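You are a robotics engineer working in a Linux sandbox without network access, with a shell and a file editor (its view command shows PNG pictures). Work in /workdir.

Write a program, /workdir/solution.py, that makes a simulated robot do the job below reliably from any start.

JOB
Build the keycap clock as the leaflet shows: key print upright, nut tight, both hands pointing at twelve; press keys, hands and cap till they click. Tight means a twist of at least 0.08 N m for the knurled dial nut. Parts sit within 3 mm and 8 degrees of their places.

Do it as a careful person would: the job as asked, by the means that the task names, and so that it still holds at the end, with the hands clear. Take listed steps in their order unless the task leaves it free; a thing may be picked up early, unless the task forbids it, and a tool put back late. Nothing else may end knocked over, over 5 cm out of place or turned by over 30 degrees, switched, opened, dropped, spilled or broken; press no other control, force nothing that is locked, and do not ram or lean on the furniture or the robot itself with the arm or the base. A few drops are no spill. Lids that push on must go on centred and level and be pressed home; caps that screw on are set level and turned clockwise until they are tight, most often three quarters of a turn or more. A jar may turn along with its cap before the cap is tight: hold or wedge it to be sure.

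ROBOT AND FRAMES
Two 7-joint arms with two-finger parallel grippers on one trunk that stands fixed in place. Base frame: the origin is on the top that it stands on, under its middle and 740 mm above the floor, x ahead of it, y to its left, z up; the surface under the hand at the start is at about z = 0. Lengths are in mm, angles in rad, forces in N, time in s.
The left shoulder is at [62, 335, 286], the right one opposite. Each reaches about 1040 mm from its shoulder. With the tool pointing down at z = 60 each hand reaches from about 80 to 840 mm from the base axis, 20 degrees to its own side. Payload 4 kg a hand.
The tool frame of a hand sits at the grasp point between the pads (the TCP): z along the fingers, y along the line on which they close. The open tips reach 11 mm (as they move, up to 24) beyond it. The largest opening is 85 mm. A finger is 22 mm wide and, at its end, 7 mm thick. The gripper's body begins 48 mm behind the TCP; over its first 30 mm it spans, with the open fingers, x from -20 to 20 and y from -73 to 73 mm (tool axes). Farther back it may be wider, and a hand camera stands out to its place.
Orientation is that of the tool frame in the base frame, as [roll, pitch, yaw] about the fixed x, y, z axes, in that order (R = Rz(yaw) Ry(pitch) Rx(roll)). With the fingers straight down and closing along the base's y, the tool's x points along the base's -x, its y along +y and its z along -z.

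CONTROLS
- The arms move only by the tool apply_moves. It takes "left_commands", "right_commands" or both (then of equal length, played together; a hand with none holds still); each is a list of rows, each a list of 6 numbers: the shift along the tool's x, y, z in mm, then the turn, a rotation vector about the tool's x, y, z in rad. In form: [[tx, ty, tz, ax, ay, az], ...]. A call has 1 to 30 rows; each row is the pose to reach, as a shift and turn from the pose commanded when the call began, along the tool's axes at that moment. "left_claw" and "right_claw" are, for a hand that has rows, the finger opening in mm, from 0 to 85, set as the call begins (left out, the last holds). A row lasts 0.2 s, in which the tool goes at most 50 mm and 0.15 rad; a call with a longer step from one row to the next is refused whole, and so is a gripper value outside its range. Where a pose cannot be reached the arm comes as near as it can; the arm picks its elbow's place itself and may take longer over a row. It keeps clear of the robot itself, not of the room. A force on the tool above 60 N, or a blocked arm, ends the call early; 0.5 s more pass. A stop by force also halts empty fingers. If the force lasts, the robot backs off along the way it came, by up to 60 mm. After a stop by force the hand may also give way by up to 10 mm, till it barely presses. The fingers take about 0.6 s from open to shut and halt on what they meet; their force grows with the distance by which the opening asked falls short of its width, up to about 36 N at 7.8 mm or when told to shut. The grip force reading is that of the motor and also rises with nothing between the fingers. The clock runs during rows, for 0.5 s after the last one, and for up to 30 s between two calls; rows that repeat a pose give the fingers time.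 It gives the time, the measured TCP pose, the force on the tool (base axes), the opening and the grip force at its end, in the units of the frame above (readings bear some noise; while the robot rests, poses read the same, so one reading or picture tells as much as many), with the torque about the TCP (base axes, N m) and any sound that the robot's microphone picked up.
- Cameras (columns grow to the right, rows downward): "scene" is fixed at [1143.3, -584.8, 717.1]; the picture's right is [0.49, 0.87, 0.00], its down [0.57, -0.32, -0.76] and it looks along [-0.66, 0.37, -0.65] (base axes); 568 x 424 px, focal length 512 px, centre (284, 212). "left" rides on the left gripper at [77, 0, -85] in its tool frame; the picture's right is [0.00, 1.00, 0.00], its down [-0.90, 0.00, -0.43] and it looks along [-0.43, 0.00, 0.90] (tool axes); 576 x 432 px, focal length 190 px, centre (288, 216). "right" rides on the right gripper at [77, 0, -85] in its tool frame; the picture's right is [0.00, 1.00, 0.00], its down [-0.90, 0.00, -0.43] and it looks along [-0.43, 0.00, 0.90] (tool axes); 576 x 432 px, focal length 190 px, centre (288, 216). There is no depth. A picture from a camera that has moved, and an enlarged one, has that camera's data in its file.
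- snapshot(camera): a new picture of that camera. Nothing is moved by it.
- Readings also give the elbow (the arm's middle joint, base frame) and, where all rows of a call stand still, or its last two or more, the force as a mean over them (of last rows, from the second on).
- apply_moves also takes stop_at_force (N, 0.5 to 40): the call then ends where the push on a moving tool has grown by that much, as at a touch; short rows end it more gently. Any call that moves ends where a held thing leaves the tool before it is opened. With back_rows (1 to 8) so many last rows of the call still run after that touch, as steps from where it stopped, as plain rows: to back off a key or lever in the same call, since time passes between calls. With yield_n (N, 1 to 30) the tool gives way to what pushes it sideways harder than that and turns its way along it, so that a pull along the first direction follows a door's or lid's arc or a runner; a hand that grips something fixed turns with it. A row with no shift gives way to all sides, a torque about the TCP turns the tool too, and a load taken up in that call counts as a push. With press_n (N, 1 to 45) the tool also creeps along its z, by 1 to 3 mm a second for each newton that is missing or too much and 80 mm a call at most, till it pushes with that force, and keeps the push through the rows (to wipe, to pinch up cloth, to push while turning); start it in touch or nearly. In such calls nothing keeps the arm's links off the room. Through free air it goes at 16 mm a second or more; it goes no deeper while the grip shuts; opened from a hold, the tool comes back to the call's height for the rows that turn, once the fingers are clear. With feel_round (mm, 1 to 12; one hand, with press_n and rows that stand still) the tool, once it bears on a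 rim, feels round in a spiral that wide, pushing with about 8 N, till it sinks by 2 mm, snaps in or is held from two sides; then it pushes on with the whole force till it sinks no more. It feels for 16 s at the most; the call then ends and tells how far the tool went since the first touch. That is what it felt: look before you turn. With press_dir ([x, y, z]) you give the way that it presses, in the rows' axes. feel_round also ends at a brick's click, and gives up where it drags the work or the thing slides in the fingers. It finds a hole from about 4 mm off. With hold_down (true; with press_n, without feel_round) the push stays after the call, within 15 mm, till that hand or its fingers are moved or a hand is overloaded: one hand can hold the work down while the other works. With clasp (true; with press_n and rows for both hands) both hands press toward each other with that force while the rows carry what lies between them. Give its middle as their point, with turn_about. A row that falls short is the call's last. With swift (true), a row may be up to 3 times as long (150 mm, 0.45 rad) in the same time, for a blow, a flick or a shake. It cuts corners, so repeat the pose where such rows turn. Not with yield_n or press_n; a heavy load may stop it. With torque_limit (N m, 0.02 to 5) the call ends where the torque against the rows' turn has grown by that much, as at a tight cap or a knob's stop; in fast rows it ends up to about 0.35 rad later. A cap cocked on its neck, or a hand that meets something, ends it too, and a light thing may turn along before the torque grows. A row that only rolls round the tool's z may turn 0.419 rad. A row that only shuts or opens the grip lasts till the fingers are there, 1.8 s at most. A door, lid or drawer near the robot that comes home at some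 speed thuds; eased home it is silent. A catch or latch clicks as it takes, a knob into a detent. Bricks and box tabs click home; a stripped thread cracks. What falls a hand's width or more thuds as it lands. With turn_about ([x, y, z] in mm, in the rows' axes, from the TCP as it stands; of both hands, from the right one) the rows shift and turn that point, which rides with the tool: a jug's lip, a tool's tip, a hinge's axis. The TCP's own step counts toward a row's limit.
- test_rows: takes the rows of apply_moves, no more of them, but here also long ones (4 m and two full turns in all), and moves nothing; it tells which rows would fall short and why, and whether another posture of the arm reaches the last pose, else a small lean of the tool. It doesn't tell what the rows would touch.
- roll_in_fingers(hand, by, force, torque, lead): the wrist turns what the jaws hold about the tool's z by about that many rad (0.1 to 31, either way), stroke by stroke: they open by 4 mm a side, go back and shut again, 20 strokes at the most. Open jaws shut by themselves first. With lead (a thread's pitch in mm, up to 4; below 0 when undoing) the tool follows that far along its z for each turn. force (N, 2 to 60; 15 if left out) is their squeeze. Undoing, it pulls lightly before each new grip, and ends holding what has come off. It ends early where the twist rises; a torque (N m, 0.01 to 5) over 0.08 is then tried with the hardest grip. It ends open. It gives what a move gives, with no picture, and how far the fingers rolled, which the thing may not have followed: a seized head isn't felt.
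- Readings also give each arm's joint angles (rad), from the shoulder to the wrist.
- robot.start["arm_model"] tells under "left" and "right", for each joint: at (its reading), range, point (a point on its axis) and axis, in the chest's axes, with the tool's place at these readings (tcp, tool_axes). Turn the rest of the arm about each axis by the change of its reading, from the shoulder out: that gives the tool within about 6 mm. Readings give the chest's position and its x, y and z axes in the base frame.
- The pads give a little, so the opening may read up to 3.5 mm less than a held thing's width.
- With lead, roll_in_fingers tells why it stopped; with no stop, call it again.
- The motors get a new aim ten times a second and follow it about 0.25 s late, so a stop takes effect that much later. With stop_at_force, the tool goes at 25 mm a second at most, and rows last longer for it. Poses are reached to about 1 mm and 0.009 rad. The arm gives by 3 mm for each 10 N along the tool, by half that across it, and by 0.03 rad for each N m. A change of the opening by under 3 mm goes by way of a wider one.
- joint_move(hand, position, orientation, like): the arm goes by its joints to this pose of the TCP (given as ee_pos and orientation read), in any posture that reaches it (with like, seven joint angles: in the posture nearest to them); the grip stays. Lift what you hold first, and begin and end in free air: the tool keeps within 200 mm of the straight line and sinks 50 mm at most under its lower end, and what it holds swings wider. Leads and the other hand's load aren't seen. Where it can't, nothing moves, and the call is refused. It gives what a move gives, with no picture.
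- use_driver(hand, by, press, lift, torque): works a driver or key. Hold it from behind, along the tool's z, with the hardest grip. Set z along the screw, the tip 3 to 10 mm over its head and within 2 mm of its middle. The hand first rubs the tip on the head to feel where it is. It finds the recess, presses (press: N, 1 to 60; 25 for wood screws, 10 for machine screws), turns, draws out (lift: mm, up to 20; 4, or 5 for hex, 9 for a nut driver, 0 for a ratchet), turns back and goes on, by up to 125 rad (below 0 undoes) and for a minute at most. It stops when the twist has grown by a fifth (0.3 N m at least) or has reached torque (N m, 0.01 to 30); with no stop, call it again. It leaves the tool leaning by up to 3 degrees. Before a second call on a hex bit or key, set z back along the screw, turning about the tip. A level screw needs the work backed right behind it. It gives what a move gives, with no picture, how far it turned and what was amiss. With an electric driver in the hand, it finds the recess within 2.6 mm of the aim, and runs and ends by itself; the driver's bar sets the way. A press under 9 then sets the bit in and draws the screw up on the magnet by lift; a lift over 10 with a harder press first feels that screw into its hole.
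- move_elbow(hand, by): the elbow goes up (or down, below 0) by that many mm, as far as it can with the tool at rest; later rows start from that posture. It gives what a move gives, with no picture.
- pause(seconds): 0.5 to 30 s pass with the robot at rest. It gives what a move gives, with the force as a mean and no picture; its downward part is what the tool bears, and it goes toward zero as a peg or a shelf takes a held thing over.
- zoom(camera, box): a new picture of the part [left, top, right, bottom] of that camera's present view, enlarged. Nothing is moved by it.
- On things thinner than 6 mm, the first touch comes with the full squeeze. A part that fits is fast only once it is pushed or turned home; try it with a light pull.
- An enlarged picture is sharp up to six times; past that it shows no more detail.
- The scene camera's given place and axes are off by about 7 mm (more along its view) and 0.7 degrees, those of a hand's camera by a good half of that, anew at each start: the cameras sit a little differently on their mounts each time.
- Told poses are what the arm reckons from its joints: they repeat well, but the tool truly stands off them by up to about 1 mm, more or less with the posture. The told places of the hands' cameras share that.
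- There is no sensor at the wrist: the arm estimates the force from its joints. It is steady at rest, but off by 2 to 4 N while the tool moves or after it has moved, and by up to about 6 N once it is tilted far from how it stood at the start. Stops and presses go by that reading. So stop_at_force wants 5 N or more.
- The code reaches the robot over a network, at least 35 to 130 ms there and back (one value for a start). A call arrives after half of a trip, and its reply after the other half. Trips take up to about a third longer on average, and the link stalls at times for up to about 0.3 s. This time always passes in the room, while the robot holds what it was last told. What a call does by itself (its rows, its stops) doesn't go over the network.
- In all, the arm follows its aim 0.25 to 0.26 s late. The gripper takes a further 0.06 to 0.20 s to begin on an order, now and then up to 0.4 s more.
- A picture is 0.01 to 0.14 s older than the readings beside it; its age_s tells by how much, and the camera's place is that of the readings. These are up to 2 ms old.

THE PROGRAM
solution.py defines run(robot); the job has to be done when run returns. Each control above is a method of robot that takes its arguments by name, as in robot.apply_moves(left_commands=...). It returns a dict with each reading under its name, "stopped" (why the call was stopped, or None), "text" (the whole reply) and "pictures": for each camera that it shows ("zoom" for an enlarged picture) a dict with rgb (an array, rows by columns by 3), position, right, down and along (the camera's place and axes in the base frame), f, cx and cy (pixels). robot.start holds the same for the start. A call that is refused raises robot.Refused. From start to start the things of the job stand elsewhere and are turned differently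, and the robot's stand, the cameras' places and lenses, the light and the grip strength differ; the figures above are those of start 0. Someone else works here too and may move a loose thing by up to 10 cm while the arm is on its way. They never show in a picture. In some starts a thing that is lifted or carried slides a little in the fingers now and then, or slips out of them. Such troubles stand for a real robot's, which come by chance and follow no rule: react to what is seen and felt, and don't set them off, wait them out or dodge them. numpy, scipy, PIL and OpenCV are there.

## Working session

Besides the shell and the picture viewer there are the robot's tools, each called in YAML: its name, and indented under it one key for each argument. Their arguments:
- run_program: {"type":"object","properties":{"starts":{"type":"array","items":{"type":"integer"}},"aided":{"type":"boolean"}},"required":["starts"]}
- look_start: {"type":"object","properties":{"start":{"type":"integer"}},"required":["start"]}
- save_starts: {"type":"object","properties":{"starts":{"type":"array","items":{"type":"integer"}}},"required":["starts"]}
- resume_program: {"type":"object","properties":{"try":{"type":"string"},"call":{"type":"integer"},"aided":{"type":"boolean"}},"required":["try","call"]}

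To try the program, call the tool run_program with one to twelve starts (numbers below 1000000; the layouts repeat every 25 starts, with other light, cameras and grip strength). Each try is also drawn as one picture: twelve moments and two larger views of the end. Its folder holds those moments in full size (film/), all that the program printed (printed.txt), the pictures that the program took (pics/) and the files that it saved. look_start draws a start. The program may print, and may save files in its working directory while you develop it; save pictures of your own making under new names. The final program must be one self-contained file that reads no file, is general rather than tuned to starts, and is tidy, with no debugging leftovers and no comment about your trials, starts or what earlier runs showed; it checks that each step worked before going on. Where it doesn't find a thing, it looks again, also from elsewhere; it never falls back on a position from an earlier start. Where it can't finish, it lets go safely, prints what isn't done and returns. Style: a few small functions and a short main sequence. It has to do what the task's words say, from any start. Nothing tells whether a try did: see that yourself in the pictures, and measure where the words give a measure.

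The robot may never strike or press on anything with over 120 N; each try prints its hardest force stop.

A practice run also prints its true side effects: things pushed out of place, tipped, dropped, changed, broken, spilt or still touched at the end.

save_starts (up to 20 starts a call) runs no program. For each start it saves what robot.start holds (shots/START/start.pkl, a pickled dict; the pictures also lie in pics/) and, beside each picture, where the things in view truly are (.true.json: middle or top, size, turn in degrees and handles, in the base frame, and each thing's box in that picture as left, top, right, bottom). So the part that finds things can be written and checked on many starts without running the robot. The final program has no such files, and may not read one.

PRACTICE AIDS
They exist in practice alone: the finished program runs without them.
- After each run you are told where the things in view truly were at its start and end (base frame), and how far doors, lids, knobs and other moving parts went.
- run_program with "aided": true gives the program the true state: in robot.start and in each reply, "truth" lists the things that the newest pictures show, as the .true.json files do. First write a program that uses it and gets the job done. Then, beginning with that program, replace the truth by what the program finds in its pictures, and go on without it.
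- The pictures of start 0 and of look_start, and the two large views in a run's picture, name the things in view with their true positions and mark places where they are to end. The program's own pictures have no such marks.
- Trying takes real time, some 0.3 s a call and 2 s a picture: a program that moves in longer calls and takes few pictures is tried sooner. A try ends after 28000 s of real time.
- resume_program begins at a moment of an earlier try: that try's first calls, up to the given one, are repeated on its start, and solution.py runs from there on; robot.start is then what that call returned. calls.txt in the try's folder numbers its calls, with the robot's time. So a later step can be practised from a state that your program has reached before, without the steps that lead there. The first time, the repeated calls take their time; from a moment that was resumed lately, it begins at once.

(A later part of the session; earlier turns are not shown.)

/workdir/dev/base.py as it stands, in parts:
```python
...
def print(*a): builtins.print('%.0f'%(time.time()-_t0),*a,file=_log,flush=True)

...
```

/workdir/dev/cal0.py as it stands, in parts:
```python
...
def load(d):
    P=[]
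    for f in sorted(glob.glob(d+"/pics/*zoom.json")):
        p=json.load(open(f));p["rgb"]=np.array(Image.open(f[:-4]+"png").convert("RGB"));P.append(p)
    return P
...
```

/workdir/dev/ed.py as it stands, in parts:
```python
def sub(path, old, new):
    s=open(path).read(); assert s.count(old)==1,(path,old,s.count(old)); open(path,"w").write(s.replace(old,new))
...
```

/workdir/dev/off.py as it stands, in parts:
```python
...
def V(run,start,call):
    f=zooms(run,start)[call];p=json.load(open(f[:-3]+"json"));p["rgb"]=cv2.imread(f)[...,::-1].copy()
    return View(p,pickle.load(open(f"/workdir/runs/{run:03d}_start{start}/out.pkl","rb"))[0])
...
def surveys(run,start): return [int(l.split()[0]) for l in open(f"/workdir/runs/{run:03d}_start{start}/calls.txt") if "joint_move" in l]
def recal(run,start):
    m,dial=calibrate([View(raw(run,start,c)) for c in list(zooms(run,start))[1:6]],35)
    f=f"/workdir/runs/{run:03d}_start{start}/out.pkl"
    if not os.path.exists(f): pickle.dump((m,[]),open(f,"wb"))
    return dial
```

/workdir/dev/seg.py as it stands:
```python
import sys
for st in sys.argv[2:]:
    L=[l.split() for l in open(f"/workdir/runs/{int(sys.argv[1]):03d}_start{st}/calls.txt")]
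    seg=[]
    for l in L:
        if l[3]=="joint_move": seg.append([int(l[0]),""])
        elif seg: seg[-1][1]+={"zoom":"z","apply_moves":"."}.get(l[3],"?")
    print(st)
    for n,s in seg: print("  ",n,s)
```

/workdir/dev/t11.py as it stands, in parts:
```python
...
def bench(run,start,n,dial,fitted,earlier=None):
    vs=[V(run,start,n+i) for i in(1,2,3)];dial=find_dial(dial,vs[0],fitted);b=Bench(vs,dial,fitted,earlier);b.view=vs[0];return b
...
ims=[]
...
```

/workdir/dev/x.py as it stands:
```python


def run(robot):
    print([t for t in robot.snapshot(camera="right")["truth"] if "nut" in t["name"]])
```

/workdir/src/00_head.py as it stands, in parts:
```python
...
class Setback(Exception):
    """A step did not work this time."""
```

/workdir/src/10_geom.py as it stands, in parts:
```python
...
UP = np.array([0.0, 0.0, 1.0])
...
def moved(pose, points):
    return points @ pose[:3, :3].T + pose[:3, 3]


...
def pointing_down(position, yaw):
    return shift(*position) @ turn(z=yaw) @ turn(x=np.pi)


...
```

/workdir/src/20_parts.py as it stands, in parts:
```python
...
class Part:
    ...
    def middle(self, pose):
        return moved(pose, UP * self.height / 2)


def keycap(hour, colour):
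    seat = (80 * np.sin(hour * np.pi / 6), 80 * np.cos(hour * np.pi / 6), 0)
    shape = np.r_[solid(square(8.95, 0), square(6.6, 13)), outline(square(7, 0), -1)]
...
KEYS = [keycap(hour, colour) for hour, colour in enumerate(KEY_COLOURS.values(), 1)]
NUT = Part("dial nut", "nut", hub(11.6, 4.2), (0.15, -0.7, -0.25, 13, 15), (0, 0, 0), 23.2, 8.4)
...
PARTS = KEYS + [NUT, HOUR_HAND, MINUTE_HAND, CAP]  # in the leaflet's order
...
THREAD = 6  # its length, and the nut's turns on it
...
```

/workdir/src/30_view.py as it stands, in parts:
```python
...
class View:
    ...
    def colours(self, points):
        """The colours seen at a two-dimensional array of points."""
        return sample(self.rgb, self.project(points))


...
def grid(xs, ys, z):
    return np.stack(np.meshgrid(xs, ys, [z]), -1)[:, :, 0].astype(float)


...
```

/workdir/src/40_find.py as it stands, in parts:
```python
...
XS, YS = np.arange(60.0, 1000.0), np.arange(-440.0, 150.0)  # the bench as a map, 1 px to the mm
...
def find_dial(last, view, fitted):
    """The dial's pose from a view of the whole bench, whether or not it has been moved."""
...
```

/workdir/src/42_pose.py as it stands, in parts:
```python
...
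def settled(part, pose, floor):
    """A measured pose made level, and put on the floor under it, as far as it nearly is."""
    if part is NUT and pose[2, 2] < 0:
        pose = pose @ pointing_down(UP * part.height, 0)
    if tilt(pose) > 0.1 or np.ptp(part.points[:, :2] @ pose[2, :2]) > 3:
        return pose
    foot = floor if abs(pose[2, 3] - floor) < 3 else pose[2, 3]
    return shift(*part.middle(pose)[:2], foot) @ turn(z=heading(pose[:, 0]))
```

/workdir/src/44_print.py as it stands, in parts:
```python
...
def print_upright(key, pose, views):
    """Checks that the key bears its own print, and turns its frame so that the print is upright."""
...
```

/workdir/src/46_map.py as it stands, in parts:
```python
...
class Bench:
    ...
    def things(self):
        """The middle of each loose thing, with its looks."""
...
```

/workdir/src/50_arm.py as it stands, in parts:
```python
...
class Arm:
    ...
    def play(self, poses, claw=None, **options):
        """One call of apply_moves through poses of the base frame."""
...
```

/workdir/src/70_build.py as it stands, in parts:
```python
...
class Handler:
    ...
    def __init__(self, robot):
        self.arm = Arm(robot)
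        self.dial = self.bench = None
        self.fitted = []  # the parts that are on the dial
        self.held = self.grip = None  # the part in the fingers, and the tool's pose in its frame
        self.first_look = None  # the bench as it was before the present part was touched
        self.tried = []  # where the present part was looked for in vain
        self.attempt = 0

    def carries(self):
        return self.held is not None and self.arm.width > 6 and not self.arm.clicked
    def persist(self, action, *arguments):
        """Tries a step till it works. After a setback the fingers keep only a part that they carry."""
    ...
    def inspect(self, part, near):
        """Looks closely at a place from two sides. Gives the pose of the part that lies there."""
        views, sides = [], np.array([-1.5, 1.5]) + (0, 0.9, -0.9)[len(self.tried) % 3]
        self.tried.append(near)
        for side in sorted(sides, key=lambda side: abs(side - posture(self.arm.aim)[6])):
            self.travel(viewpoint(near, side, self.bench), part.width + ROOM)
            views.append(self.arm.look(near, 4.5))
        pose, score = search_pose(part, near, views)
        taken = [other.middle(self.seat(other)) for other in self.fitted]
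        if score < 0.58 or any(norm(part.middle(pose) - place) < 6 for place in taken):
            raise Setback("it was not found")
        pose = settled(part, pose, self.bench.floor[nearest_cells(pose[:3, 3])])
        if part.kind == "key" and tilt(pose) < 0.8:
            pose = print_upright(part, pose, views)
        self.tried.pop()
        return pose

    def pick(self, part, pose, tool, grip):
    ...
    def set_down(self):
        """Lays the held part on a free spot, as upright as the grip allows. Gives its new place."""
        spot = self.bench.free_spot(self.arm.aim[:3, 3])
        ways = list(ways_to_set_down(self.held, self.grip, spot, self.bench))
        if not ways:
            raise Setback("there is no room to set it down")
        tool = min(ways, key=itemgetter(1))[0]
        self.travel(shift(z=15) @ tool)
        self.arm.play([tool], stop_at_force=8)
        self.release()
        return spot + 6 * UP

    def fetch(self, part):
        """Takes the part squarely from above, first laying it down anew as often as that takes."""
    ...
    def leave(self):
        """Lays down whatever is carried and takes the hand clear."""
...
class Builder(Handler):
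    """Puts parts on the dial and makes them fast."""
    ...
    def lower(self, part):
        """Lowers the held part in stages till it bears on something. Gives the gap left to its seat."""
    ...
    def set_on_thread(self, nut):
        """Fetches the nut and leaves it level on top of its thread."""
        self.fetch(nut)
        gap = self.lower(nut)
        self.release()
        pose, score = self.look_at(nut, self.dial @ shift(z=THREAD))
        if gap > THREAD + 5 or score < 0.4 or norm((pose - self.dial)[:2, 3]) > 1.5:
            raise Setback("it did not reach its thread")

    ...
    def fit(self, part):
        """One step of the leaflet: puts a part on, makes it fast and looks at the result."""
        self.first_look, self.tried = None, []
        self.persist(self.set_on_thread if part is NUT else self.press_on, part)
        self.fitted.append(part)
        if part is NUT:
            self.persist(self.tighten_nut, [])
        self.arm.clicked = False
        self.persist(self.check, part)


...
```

View /workdir/tmp/a.png

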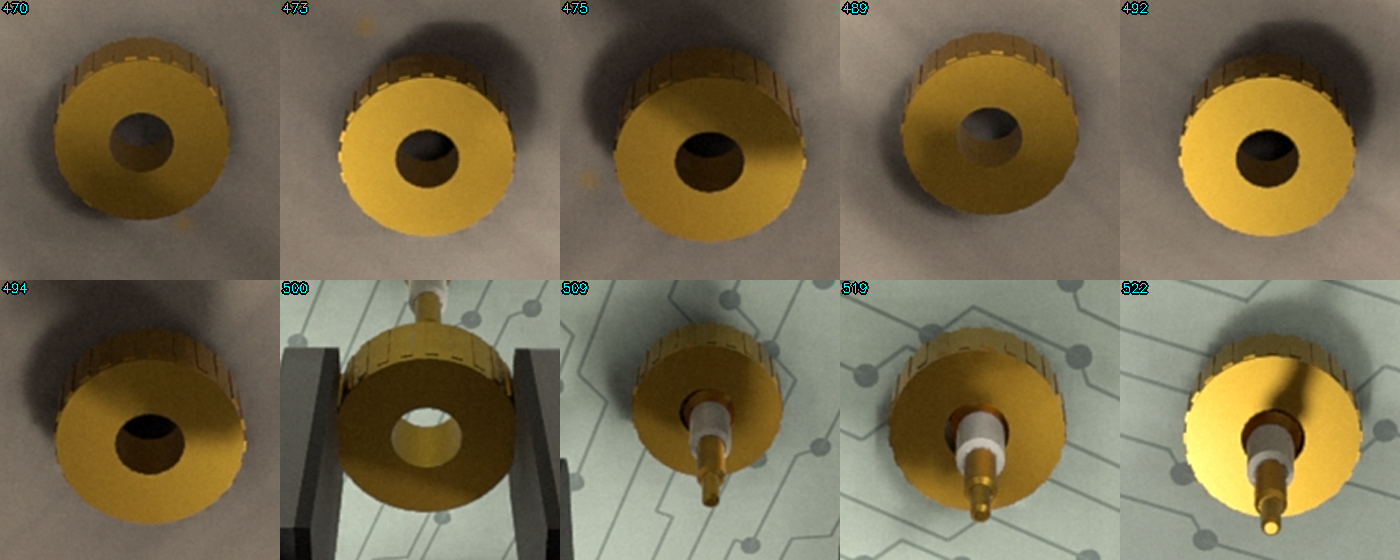

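```bash
cd /workdir && cp -r src old/src_028 && PYTHONPATH=dev python - <<'E'
from ed import sub
sub("src/20_parts.py","""        return moved(pose, UP * self.height / 2)
""","""        return moved(pose, UP * self.height / 2)

    def turned_over(self, pose):
        return pose @ pointing_down(UP * self.height, 0)
""")
sub("src/42_pose.py","pose = pose @ pointing_down(UP * part.height, 0)","pose = part.turned_over(pose)")
p="src/70_build.py"
sub(p,"""        self.attempt = 0

    def carries""","""        self.top_side = UP  # which way its top faced when it was last let go
        self.attempt = 0

    def carries""")
sub(p,"""            pose = print_upright(part, pose, views)
""","""            pose = print_upright(part, pose, views)
        if part is NUT and pose[:3, 2] @ self.top_side < 0:  # its two faces look alike
            pose = part.turned_over(pose)
""")
sub(p,"""        self.arm.play([tool], stop_at_force=8)
""","""        self.arm.play([tool], stop_at_force=8)
        self.top_side = (tool @ inv(self.grip))[:3, 2]
""")
sub(p,"""        \"\"\"Fetches the nut and leaves it level on top of its thread.\"\"\"
        self.fetch(nut)
        gap = self.lower(nut)
""","""        \"\"\"Fetches the nut and leaves it level on top of its thread, which takes it only one way up.\"\"\"
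        self.fetch(nut)
        gap = self.lower(nut)
        if gap < THREAD / 2 and self.carries():
            self.grip = inv(nut.turned_over(inv(self.grip)))
            raise Setback("it slides past its thread")
""")
sub(p,"self.first_look, self.tried = None, []","self.first_look, self.tried, self.top_side = None, [], UP")
E
cat > dev/mkx.py <<'E'
# usage: mkx.py RUN START SURVEYCALL K [extra file]; writes dev/x.py which resumes with part K
exec(open("/workdir/dev/off.py").read())
run_,st,n,k=map(int,sys.argv[1:5])
dial=recal(run_,st);dial=find_dial(dial,V(run_,st,n+1),PARTS[:k])
m=pickle.load(open(f"/workdir/runs/{run_:03d}_start{st}/out.pkl","rb"))[0]
first=sorted(glob.glob(f"/workdir/runs/{run_:03d}_start{st}/pics/*right.json"))
open("dev/x.py","w").write(f'''

def main(robot):
    robot.start=dict(robot.start);robot.start["pictures"]=robot.r.snapshot(camera="right")["pictures"]
    b=Builder(robot);b.arm.mount_error=np.array({m.tolist()});b.dial=np.array({dial.tolist()});b.fitted=list(PARTS[:{k}])
    go(b)
'''+(open(sys.argv[5]).read() if len(sys.argv)>5 else f'''
def go(b):
    b.fit(PARTS[{k}]);b.leave()
'''))
E
python dev/mkx.py 28 1716 484 12 && ./build dev/harness.py dev/x.py; grep -h "lower (-,dial nut" runs/*/log.txt | awk '{print $NF}' | sort -n | tr '\n' ' '; cat lg sm
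```

```text
undefined set() 1156 lines
4.39 5.37 5.56 5.57 5.81 5.86 5.95 5.98 6.10 6.15 6.15 6.18 6.20 6.25 6.30 6.40 6.52 6.53 6.57 6.61 6.62 6.74 6.80 8.03 180.0] 180.0] 180.0] 180.0] 180.0] 180.0] #!/bin/bash
# lg RUN START FROM TO [q]  : log lines by call number
awk -v a=$3 -v b=$4 '{n=substr($2,2)+0} n>=a&&n<=b' runs/$1_start$2/log.txt | grep -v -E "\) -> None$" | if [ -z "$5" ]; then sed 's/ q \[[^]]*\]//'; else cat; fi | sed -E "s/^ *[0-9]+ //; s/ +/ /g; s/'right_claw': /c/; s/'stop_at_force': /sf/; s/'press_n': /p/; s/\. apply //; s/\(-,/(/" | cut -c1-${W:-210}
#!/bin/bash
# sm RUN : setbacks and sounds for each start
for d in runs/$1_start*; do echo "== ${d##*_} $(cat $d/printed.txt) strokes $(grep -c " turn_nut" $d/log.txt) top $(grep -c " press_from_above" $d/log.txt) lay $(grep -c "  set_down" $d/log.txt)" $(grep -o "TEXT.*" $d/log.txt | sort | uniq -c | sed "s/TEXT//; s/heard: //" | cut -c1-100); grep -E "SETB|Error" $d/log.txt | sed -E 's/^ *[0-9]+ //; s/\[[^]]*\]//g; s/SETBACK in/!/; s/stopped in row.*left the tool.*/LEFT/; s/\(\(.*\)\)//' | cut -c1-120; done
```

resume_program:
  try: "028_start1716"
  call: 484
  aided: true

```text
start 1716: the program ran to its end; ended at 1010 s after 197 calls; force stops 0; side effects: none; picture: runs/030_start1716/film.png
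truly, at the start (base frame, mm): round clock dial middle [520.0, -140.0, 38.0], turned 0.0 degrees; function keycap middle [647.0, -214.0, 16.0], turned 34.0 degrees; function keycap middle [300.0, -260.0, 16.0], turned -3.0 degrees; function keycap middle [841.0, -283.0, 16.0], turned -68.0 degrees; function keycap middle [224.0, -123.0, 16.0], turned 50.0 degrees; function keycap middle [386.0, -241.0, 16.0], turned -118.0 degrees; function keycap middle [758.0, -144.0, 16.0], turned -140.0 degrees; function keycap middle [300.0, -190.0, 16.0], turned 3.0 degrees; function keycap middle [849.0, -142.0, 16.0], turned 51.0 degrees; function keycap middle [707.0, -232.0, 16.0], turned 95.0 degrees; function keycap middle [317.0, -153.0, 16.0], turned -81.0 degrees; function keycap middle [744.0, -288.0, 16.0], turned 105.0 degrees; function keycap middle [253.0, -274.0, 16.0], turned 14.0 degrees; knurled dial nut middle [322.0, -55.0, 14.0], turned 28.0 degrees; hour hand middle [239.0, -59.0, 13.0], turned -10.0 degrees; minute hand middle [721.0, -57.0, 13.0], turned -14.0 degrees
truly, at the end (base frame, mm): round clock dial middle [522.0, -134.0, 38.0], turned -9.0 degrees; function keycap middle [571.0, -82.0, 40.0], turned -9.0 degrees; function keycap middle [595.0, -116.0, 40.0], turned -9.0 degrees; function keycap middle [599.0, -157.0, 40.0], turned -9.0 degrees; function keycap middle [582.0, -195.0, 40.0], turned -9.0 degrees; function keycap middle [549.0, -219.0, 40.0], turned -9.0 degrees; function keycap middle [508.0, -223.0, 40.0], turned -9.0 degrees; function keycap middle [470.0, -206.0, 40.0], turned -9.0 degrees; function keycap middle [446.0, -172.0, 40.0], turned -9.0 degrees; function keycap middle [441.0, -131.0, 40.0], turned -9.0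 degrees; function keycap middle [458.0, -93.0, 40.0], turned -9.0 degrees; function keycap middle [492.0, -69.0, 40.0], turned -9.0 degrees; function keycap middle [533.0, -65.0, 40.0], turned -9.0 degrees; knurled dial nut middle [520.0, -144.0, 38.0], turned -130.0 degrees; hour hand middle [239.0, -58.0, 13.0], turned -10.0 degrees; minute hand middle [721.0, -56.0, 13.0], turned -14.0 degrees
```

```bash
cd /workdir && ./build >/dev/null; grep -E "SETB|search_pose|inspect|choose_grip|set_down|lower|fit set_on|fit confirm|TEXT" runs/030_start1716/log.txt | sed -E 's/^ *[0-9]+ //; s/\(.*\) ->/->/; s/\. apply.*TEXT/TEXT/' | cut -c1-200
```

```text
#11   search_pose -> ([358.1 -73.4 9.6 | yaw -1.6 tilt 0.6],0.85)
#11   inspect -> [358.1 -73.4 9.1 | yaw -1.6 tilt 0.0]
#11   choose_grip -> ([358.1 -73.4 34.6 | yaw 43.4 tilt 180.0],[-0.0 0.0 25.5 | yaw 45.0 tilt 180.0])
#23   lower -> -0.24
#23 SETBACK in set_on_thread (-,dial nut) it slides past its thread
#36   set_down -> [ 416.   -250.     15.14]
#48   search_pose -> ([525.6 -138.5 33.4 | yaw -91.6 tilt 95.6],0.40)
#48 SETBACK in inspect (-,dial nut,[ 519.82 -147.1    37.34]) it was not found
#61   search_pose -> ([410.4 -240.8 9.3 | yaw -0.6 tilt 0.7],0.86)
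#61   inspect -> [410.5 -240.8 17.5 | yaw -0.6 tilt 180.0]
#61   choose_grip -> ([405.8 -236.0 36.9 | yaw 134.4 tilt 150.0],[-4.7 -4.7 -19.4 | yaw -135.0 tilt 30.0])
#72   set_down -> [ 410.   -244.     15.14]
#78   search_pose -> ([408.9 -241.2 19.8 | yaw 44.2 tilt 89.9],0.85)
#78   inspect -> [414.8 -247.2 19.9 | yaw 44.2 tilt 90.1]
#78   choose_grip -> ([408.6 -239.9 39.4 | yaw 134.6 tilt 164.8],[-0.0 -19.6 9.5 | yaw 90.0 tilt 105.0])
#89   set_down -> [ 410.   -244.     15.14]
#95   search_pose -> ([409.2 -243.1 9.2 | yaw -0.4 tilt 1.1],0.87)
#95   inspect -> [409.2 -243.1 9.1 | yaw -0.4 tilt 0.0]
#95   choose_grip -> ([409.2 -243.1 34.6 | yaw 14.6 tilt 180.0],[-0.0 0.0 25.5 | yaw 15.0 tilt 180.0])
#109   lower -> 5.86
#113    fit set_on_thread [519.3 -146.9 39.1 | yaw 0.3 tilt 0.0] 0.85 d [-0.93  0.24  0.    0.    0.    0.01] ([520.0, -148.0, 44.0], -122.0, 0)
#193    fit confirm [520.2 -143.2 33.1 | yaw -10.3 tilt 0.0] 0.83 d [ 0.24  0.35  0.    0.    0.   -0.02] ([520.0, -144.0, 38.0], -130.0, 0)
```

```bash
cd /workdir && sed -i 's|gap < THREAD / 2 and|gap < THREAD / 3 and|' src/70_build.py && grep -n "joint_move" runs/030_start1716/calls.txt | tail -5; python dev/seg.py 28 1615; cat > dev/t20.py <<'E'
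exec(open("/workdir/dev/t11.py").read().split("ims=[]")[0])
dial=recal(28,1716);S=surveys(30,1716)[-4:];b0=None;ims=[]
for n in S:
    b=bench(30,1716,n,dial,KEYS,b0);b0=b0 or b;dial=b.dial
    print(n,[(p.round(),l,np.log1p(((l-NUT.looks)/[.08,.08,.2,1.7,6])**2).sum().round(1)) for p,l in b.things() if 330<p[0]<600])
    im=b.view.colours(grid(XS,YS,b.level))[::-1].copy();cv2.drawContours(im,cv2.findContours(np.uint8(b.loose[::-1]),1,1)[0],-1,(255,0,255));ims.append(im[150:480,250:620])
cv2.imwrite("tmp/a.png",np.hstack(ims)[...,::-1])
E
python dev/t20.py
```

```text
484:484 661.4 s joint_move
487:487 663.9 s joint_move
512:512 701.9 s joint_move
525:525 725.6 s joint_move
538:538 745.2 s joint_move
1615
   2 z.z.z.z.z.z...
   17 zzz.z..z..z....zz.........zz...
   49 zzz.z..z.z.....zz........zz...
   80 zzz.z..z..z.........z..z.z.....zz........zz...
   127 zzz.z..z..z.........z..z.z.........
   163 zzz.z..z..z......zz........zz...
   196 zzz.z..z..z.....zz........zz...
   228 zzz.z..z.z.....zz.......zz...
   258 zzz.z..z.z.........
   278 zzz.z..z.z....zz........zz..
   307 zzz.z..z..z.........z..z..z.....zz.......zz..
   353 zzz.z..z.z.....zz........zz..
   383 zzz.z..z.z.....zz........zz..
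   413 zzz.z..z.z......zz....zz...
   441 zzz.z..z..z..........z..z...z......zz........zz..
   491 zzz..z..z.z.....zz.......zz.....z......z......z......z......z......z......z.z.z.z.z.z.z.z.z.z.z.z.z.z.z.z.....z..zz...
   610 zzz..z..z.z....zz..
   630 zzz.......
   641 zzz.z..z..z.....zz..zz......zz..
   674 zzz..z..z.z....zz..zz......zz..
   706 zzz..z..z.z..........z..z..z....zz........zz...
487 [(array([357., -73.,  15.]), array([ 0.16, -0.7 , -0.33, 12.71, 15.62]), np.float64(0.2))]
512 []
525 [(array([ 411., -241.,   15.]), array([-0.06, -0.31,  0.31, 13.19, 15.26]), np.float64(7.5))]
538 [(array([ 410., -241.,   15.]), array([ 0.15, -0.72, -0.3 , 12.58, 14.56]), np.float64(0.2))]
```

View /workdir/tmp/a.png

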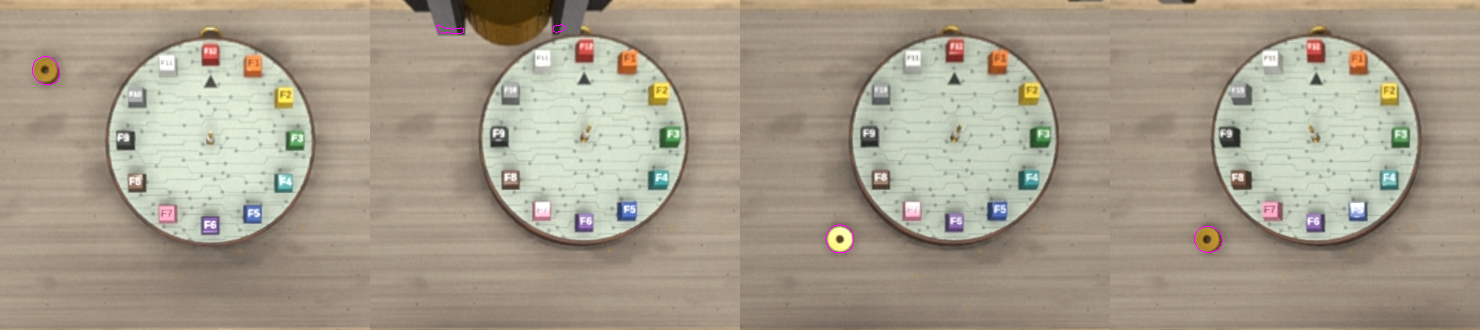

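View /workdir/tmp/end.png

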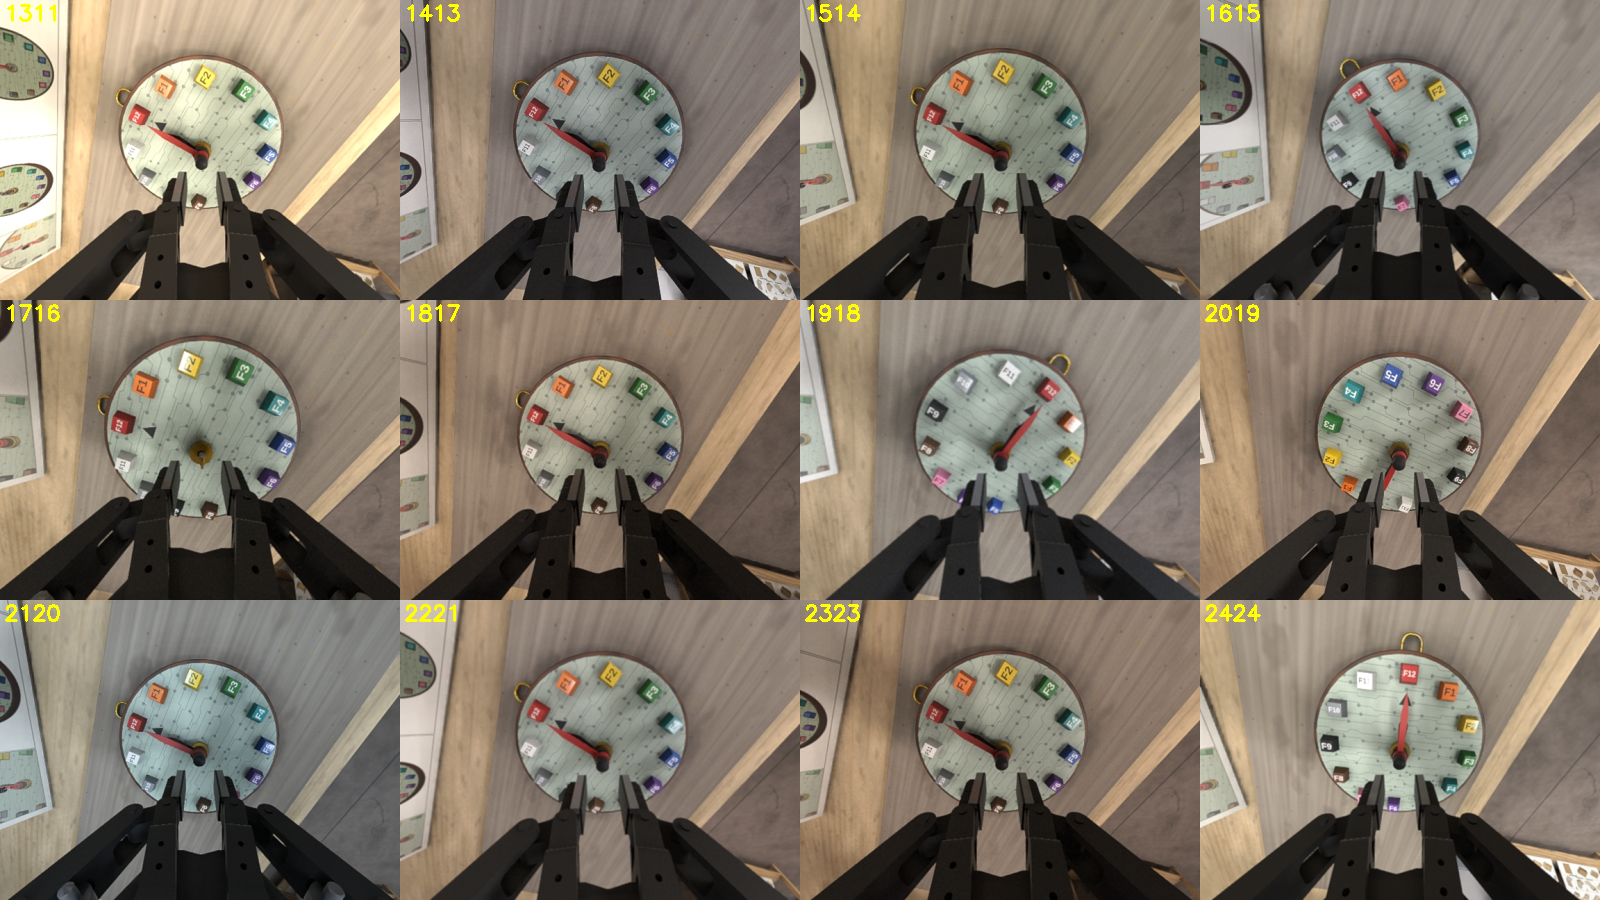

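```bash
cd /workdir && cat > dev/go_flip.py <<'E'
def go(b):
    b.top_side=-UP
    b.persist(b.set_on_thread,NUT);b.leave()
E
python dev/mkx.py 26 1109 482 12 dev/go_flip.py && ./build dev/harness.py dev/x.py
```

```text
undefined set() 1156 lines
```

resume_program:
  try: "026_start1109"
  call: 482
  aided: true

```text
start 1109: the program ran to its end; ended at 898 s after 159 calls; force stops 0; side effects: none; picture: runs/031_start1109/film.png
truly, at the start (base frame, mm): round clock dial middle [519.0, -150.0, 38.0], turned 0.0 degrees; function keycap middle [744.0, -135.0, 16.0], turned -120.0 degrees; function keycap middle [297.0, -331.0, 16.0], turned 34.0 degrees; function keycap middle [829.0, -277.0, 16.0], turned 24.0 degrees; function keycap middle [224.0, -228.0, 16.0], turned -155.0 degrees; function keycap middle [317.0, -243.0, 16.0], turned -85.0 degrees; function keycap middle [762.0, -178.0, 16.0], turned -43.0 degrees; function keycap middle [275.0, -228.0, 16.0], turned -32.0 degrees; function keycap middle [785.0, -138.0, 16.0], turned -71.0 degrees; function keycap middle [701.0, -314.0, 16.0], turned 15.0 degrees; function keycap middle [355.0, -155.0, 16.0], turned 19.0 degrees; function keycap middle [768.0, -256.0, 16.0], turned -41.0 degrees; function keycap middle [219.0, -299.0, 16.0], turned -4.0 degrees; knurled dial nut middle [373.0, -75.0, 14.0], turned 61.0 degrees; hour hand middle [235.0, -81.0, 13.0], turned 39.0 degrees; minute hand middle [694.0, -130.0, 13.0], turned 176.0 degrees
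truly, at the end (base frame, mm): round clock dial middle [521.0, -149.0, 38.0], turned 0.0 degrees; function keycap middle [561.0, -89.0, 40.0], turned 1.0 degrees; function keycap middle [591.0, -119.0, 40.0], turned 0.0 degrees; function keycap middle [601.0, -159.0, 40.0], turned 0.0 degrees; function keycap middle [590.0, -199.0, 40.0], turned 0.0 degrees; function keycap middle [561.0, -228.0, 40.0], turned 0.0 degrees; function keycap middle [521.0, -238.0, 40.0], turned 1.0 degrees; function keycap middle [481.0, -227.0, 40.0], turned 0.0 degrees; function keycap middle [452.0, -198.0, 40.0], turned 0.0 degrees; function keycap middle [441.0, -158.0, 40.0], turned 0.0 degrees; function keycap middle [452.0, -118.0, 40.0], turned 0.0 degrees; function keycap middle [481.0, -89.0, 40.0], turned 0.0 degrees; function keycap middle [522.0, -78.0, 40.0], turned 0.0 degrees; knurled dial nut middle [521.0, -158.0, 44.0], turned 14.0 degrees; hour hand middle [235.0, -81.0, 13.0], turned 39.0 degrees; minute hand middle [694.0, -130.0, 13.0], turned 176.0 degrees
```

```bash
cd /workdir && python dev/mkx.py 28 1615 491 12 dev/go_flip.py && ./build dev/harness.py dev/x.py
```

```text
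undefined set() 1156 lines
```

resume_program:
  try: "028_start1615"
  call: 491
  aided: true

```text
start 1615: the program ran to its end; ended at 1063 s after 246 calls; force stops 0; side effects: none; picture: runs/032_start1615/film.png
truly, at the start (base frame, mm): round clock dial middle [520.0, -122.0, 38.0], turned -21.0 degrees; function keycap middle [685.0, -170.0, 16.0], turned 28.0 degrees; function keycap middle [394.0, -362.0, 7.0], turned -67.0 degrees; function keycap middle [850.0, -322.0, 16.0], turned -19.0 degrees; function keycap middle [194.0, -182.0, 16.0], turned -92.0 degrees; function keycap middle [347.0, -260.0, 16.0], turned -174.0 degrees; function keycap middle [758.0, -176.0, 16.0], turned -71.0 degrees; function keycap middle [300.0, -190.0, 16.0], turned 3.0 degrees; function keycap middle [813.0, -199.0, 16.0], turned 87.0 degrees; function keycap middle [647.0, -349.0, 7.0], turned 93.0 degrees; function keycap middle [360.0, -190.0, 16.0], turned -9.0 degrees; function keycap middle [765.0, -314.0, 16.0], turned -164.0 degrees; function keycap middle [195.0, -215.0, 16.0], turned 177.0 degrees; knurled dial nut middle [331.0, -111.0, 14.0], turned 138.0 degrees; hour hand middle [215.0, -92.0, 13.0], turned 28.0 degrees; minute hand middle [691.0, -84.0, 13.0], turned -24.0 degrees
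truly, at the end (base frame, mm): round clock dial middle [521.0, -122.0, 38.0], turned -21.0 degrees; function keycap middle [579.0, -81.0, 40.0], turned -20.0 degrees; function keycap middle [597.0, -118.0, 40.0], turned -21.0 degrees; function keycap middle [592.0, -160.0, 40.0], turned -21.0 degrees; function keycap middle [568.0, -193.0, 40.0], turned -21.0 degrees; function keycap middle [531.0, -210.0, 40.0], turned -21.0 degrees; function keycap middle [489.0, -206.0, 40.0], turned -21.0 degrees; function keycap middle [456.0, -182.0, 40.0], turned -21.0 degrees; function keycap middle [439.0, -145.0, 40.0], turned -20.0 degrees; function keycap middle [443.0, -103.0, 40.0], turned -21.0 degrees; function keycap middle [467.0, -70.0, 40.0], turned -20.0 degrees; function keycap middle [505.0, -53.0, 40.0], turned -21.0 degrees; function keycap middle [546.0, -57.0, 40.0], turned -20.0 degrees; knurled dial nut middle [518.0, -132.0, 44.0], turned 77.0 degrees; hour hand middle [216.0, -92.0, 13.0], turned 28.0 degrees; minute hand middle [691.0, -83.0, 13.0], turned -24.0 degrees
```

```bash
cd /workdir && ./build; for d in runs/031_* runs/032_*; do echo $d; grep -E "SETB|  inspect|set_down|lower|fit set_on|TEXT|Error" $d/log.txt | sed -E 's/^ *[0-9]+ //; s/\(.*\) ->/->/; s/\. apply.*TEXT/TEXT/; s/ +/ /g' | cut -c1-170; done
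```

```text
undefined set() 1156 lines
runs/031_start1109
#11 inspect -> [373.6 -73.7 17.5 | yaw -0.5 tilt 180.0]
#23 set_down -> [378. -69. 15.13]
#29 inspect -> [384.5 -69.0 19.2 | yaw -90.1 tilt 90.5]
#42 set_down -> [375. -69. 15.13]
#48 inspect -> [374.4 -65.7 9.1 | yaw -0.4 tilt 0.0]
#61 lower -> -0.23
#61 SETBACK in set_on_thread (-,dial nut) it slides past its thread
#74 set_down -> [ 412. -254. 15.13]
#86 SETBACK in inspect (-,dial nut,[ 521.11 -157.33 37.33]) it was not found
#99 inspect -> [408.1 -245.3 17.5 | yaw 2.6 tilt 180.0]
#112 set_down -> [ 413. -257. 15.13]
#118 inspect -> [417.2 -260.9 19.3 | yaw -134.5 tilt 90.8]
#130 set_down -> [ 413. -257. 15.13]
#136 inspect -> [416.0 -259.1 9.1 | yaw -1.7 tilt 0.0]
#150 lower -> 5.97
#155 fit set_on_thread [521.6 -157.4 39.1 | yaw -1.9 tilt 0.0] 0.83 d [-0.7 0.08 0. 0. 0. -0.04] ([521.0, -158.0, 44.0], 14.0, 0)
runs/032_start1615
#11 inspect -> [330.5 -111.6 17.8 | yaw 0.9 tilt 180.0]
#23 set_down -> [ 339. -102. 15.4]
#29 inspect -> [344.2 -108.7 19.7 | yaw -107.0 tilt 90.7]
#37 SETBACK in set_down (-) stopped in row 2 (right hand): the held thing left the tool; the commanded pose is now the measured one
#51 inspect -> [359.5 -121.2 17.8 | yaw 0.7 tilt 180.0]
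#58 SETBACK in set_down (-) stopped in row 16 (right hand): the held thing left the tool; the commanded pose is now the measured one
#73 inspect -> [321.4 -136.7 17.8 | yaw -0.1 tilt 180.0]
#85 set_down -> [ 348. -114. 15.4]
#91 inspect -> [353.9 -116.6 19.4 | yaw -105.5 tilt 90.6]
#104 set_down -> [ 347. -112. 15.4]
#110 inspect -> [346.2 -110.0 9.4 | yaw 0.2 tilt 0.0]
#122 lower -> -0.50
#122 SETBACK in set_on_thread (-,dial nut) it slides past its thread
#125 TEXT ['heard: thud']
#125 SETBACK in survey (-) stopped in row 12 (right hand): the held thing left the tool; the commanded pose is now the measured one
#137 inspect -> [519.2 -152.3 33.4 | yaw -176.7 tilt 0.0]
#151 lower -> -0.30
#151 SETBACK in set_on_thread (-,dial nut) it slides past its thread
#164 set_down -> [ 612. -242. 15.4]
#176 SETBACK in inspect (-,dial nut,[ 517.1 -131.16 37.6 ]) it was not found
#189 inspect -> [608.5 -235.6 17.8 | yaw 1.5 tilt 180.0]
#200 set_down -> [ 619. -236. 15.4]
#206 inspect -> [621.7 -241.5 19.2 | yaw -150.2 tilt 90.8]
#217 set_down -> [ 618. -237. 15.4]
#223 inspect -> [617.4 -240.7 9.4 | yaw 0.8 tilt 0.0]
#237 lower -> 6.70
#242 fit set_on_thread [516.7 -131.7 39.4 | yaw -25.9 tilt 0.0] 0.87 d [-0.32 -0.44 0. 0. 0. -0.09] ([518.0, -132.0, 44.0], 77.0, 0)
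```

```bash
cd /workdir && ./build && cp solution.py old/final_d.py && diff old/final_c.py solution.py; grep -c -i "harness\|pickle\|truth" solution.py
```

```text
undefined set() 1156 lines
136a137,139
>     def turned_over(self, pose):
>         return pose @ pointing_down(UP * self.height, 0)
> 
411c414
<         pose = pose @ pointing_down(UP * part.height, 0)
---
>         pose = part.turned_over(pose)
850a854
>         self.top_side = UP  # which way its top faced when it was last let go
926a931,932
>         if part is NUT and pose[:3, 2] @ self.top_side < 0:  # its two faces look alike
>             pose = part.turned_over(pose)
954a961
>         self.top_side = (tool @ inv(self.grip))[:3, 2]
1066c1073
<         """Fetches the nut and leaves it level on top of its thread."""
---
>         """Fetches the nut and leaves it level on top of its thread, which takes it only one way up."""
1068a1076,1078
>         if gap < THREAD / 3 and self.carries():
>             self.grip = inv(nut.turned_over(inv(self.grip)))
>             raise Setback("it slides past its thread")
1116c1126
<         self.first_look, self.tried = None, []
---
>         self.first_look, self.tried, self.top_side = None, [], UP
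0
```

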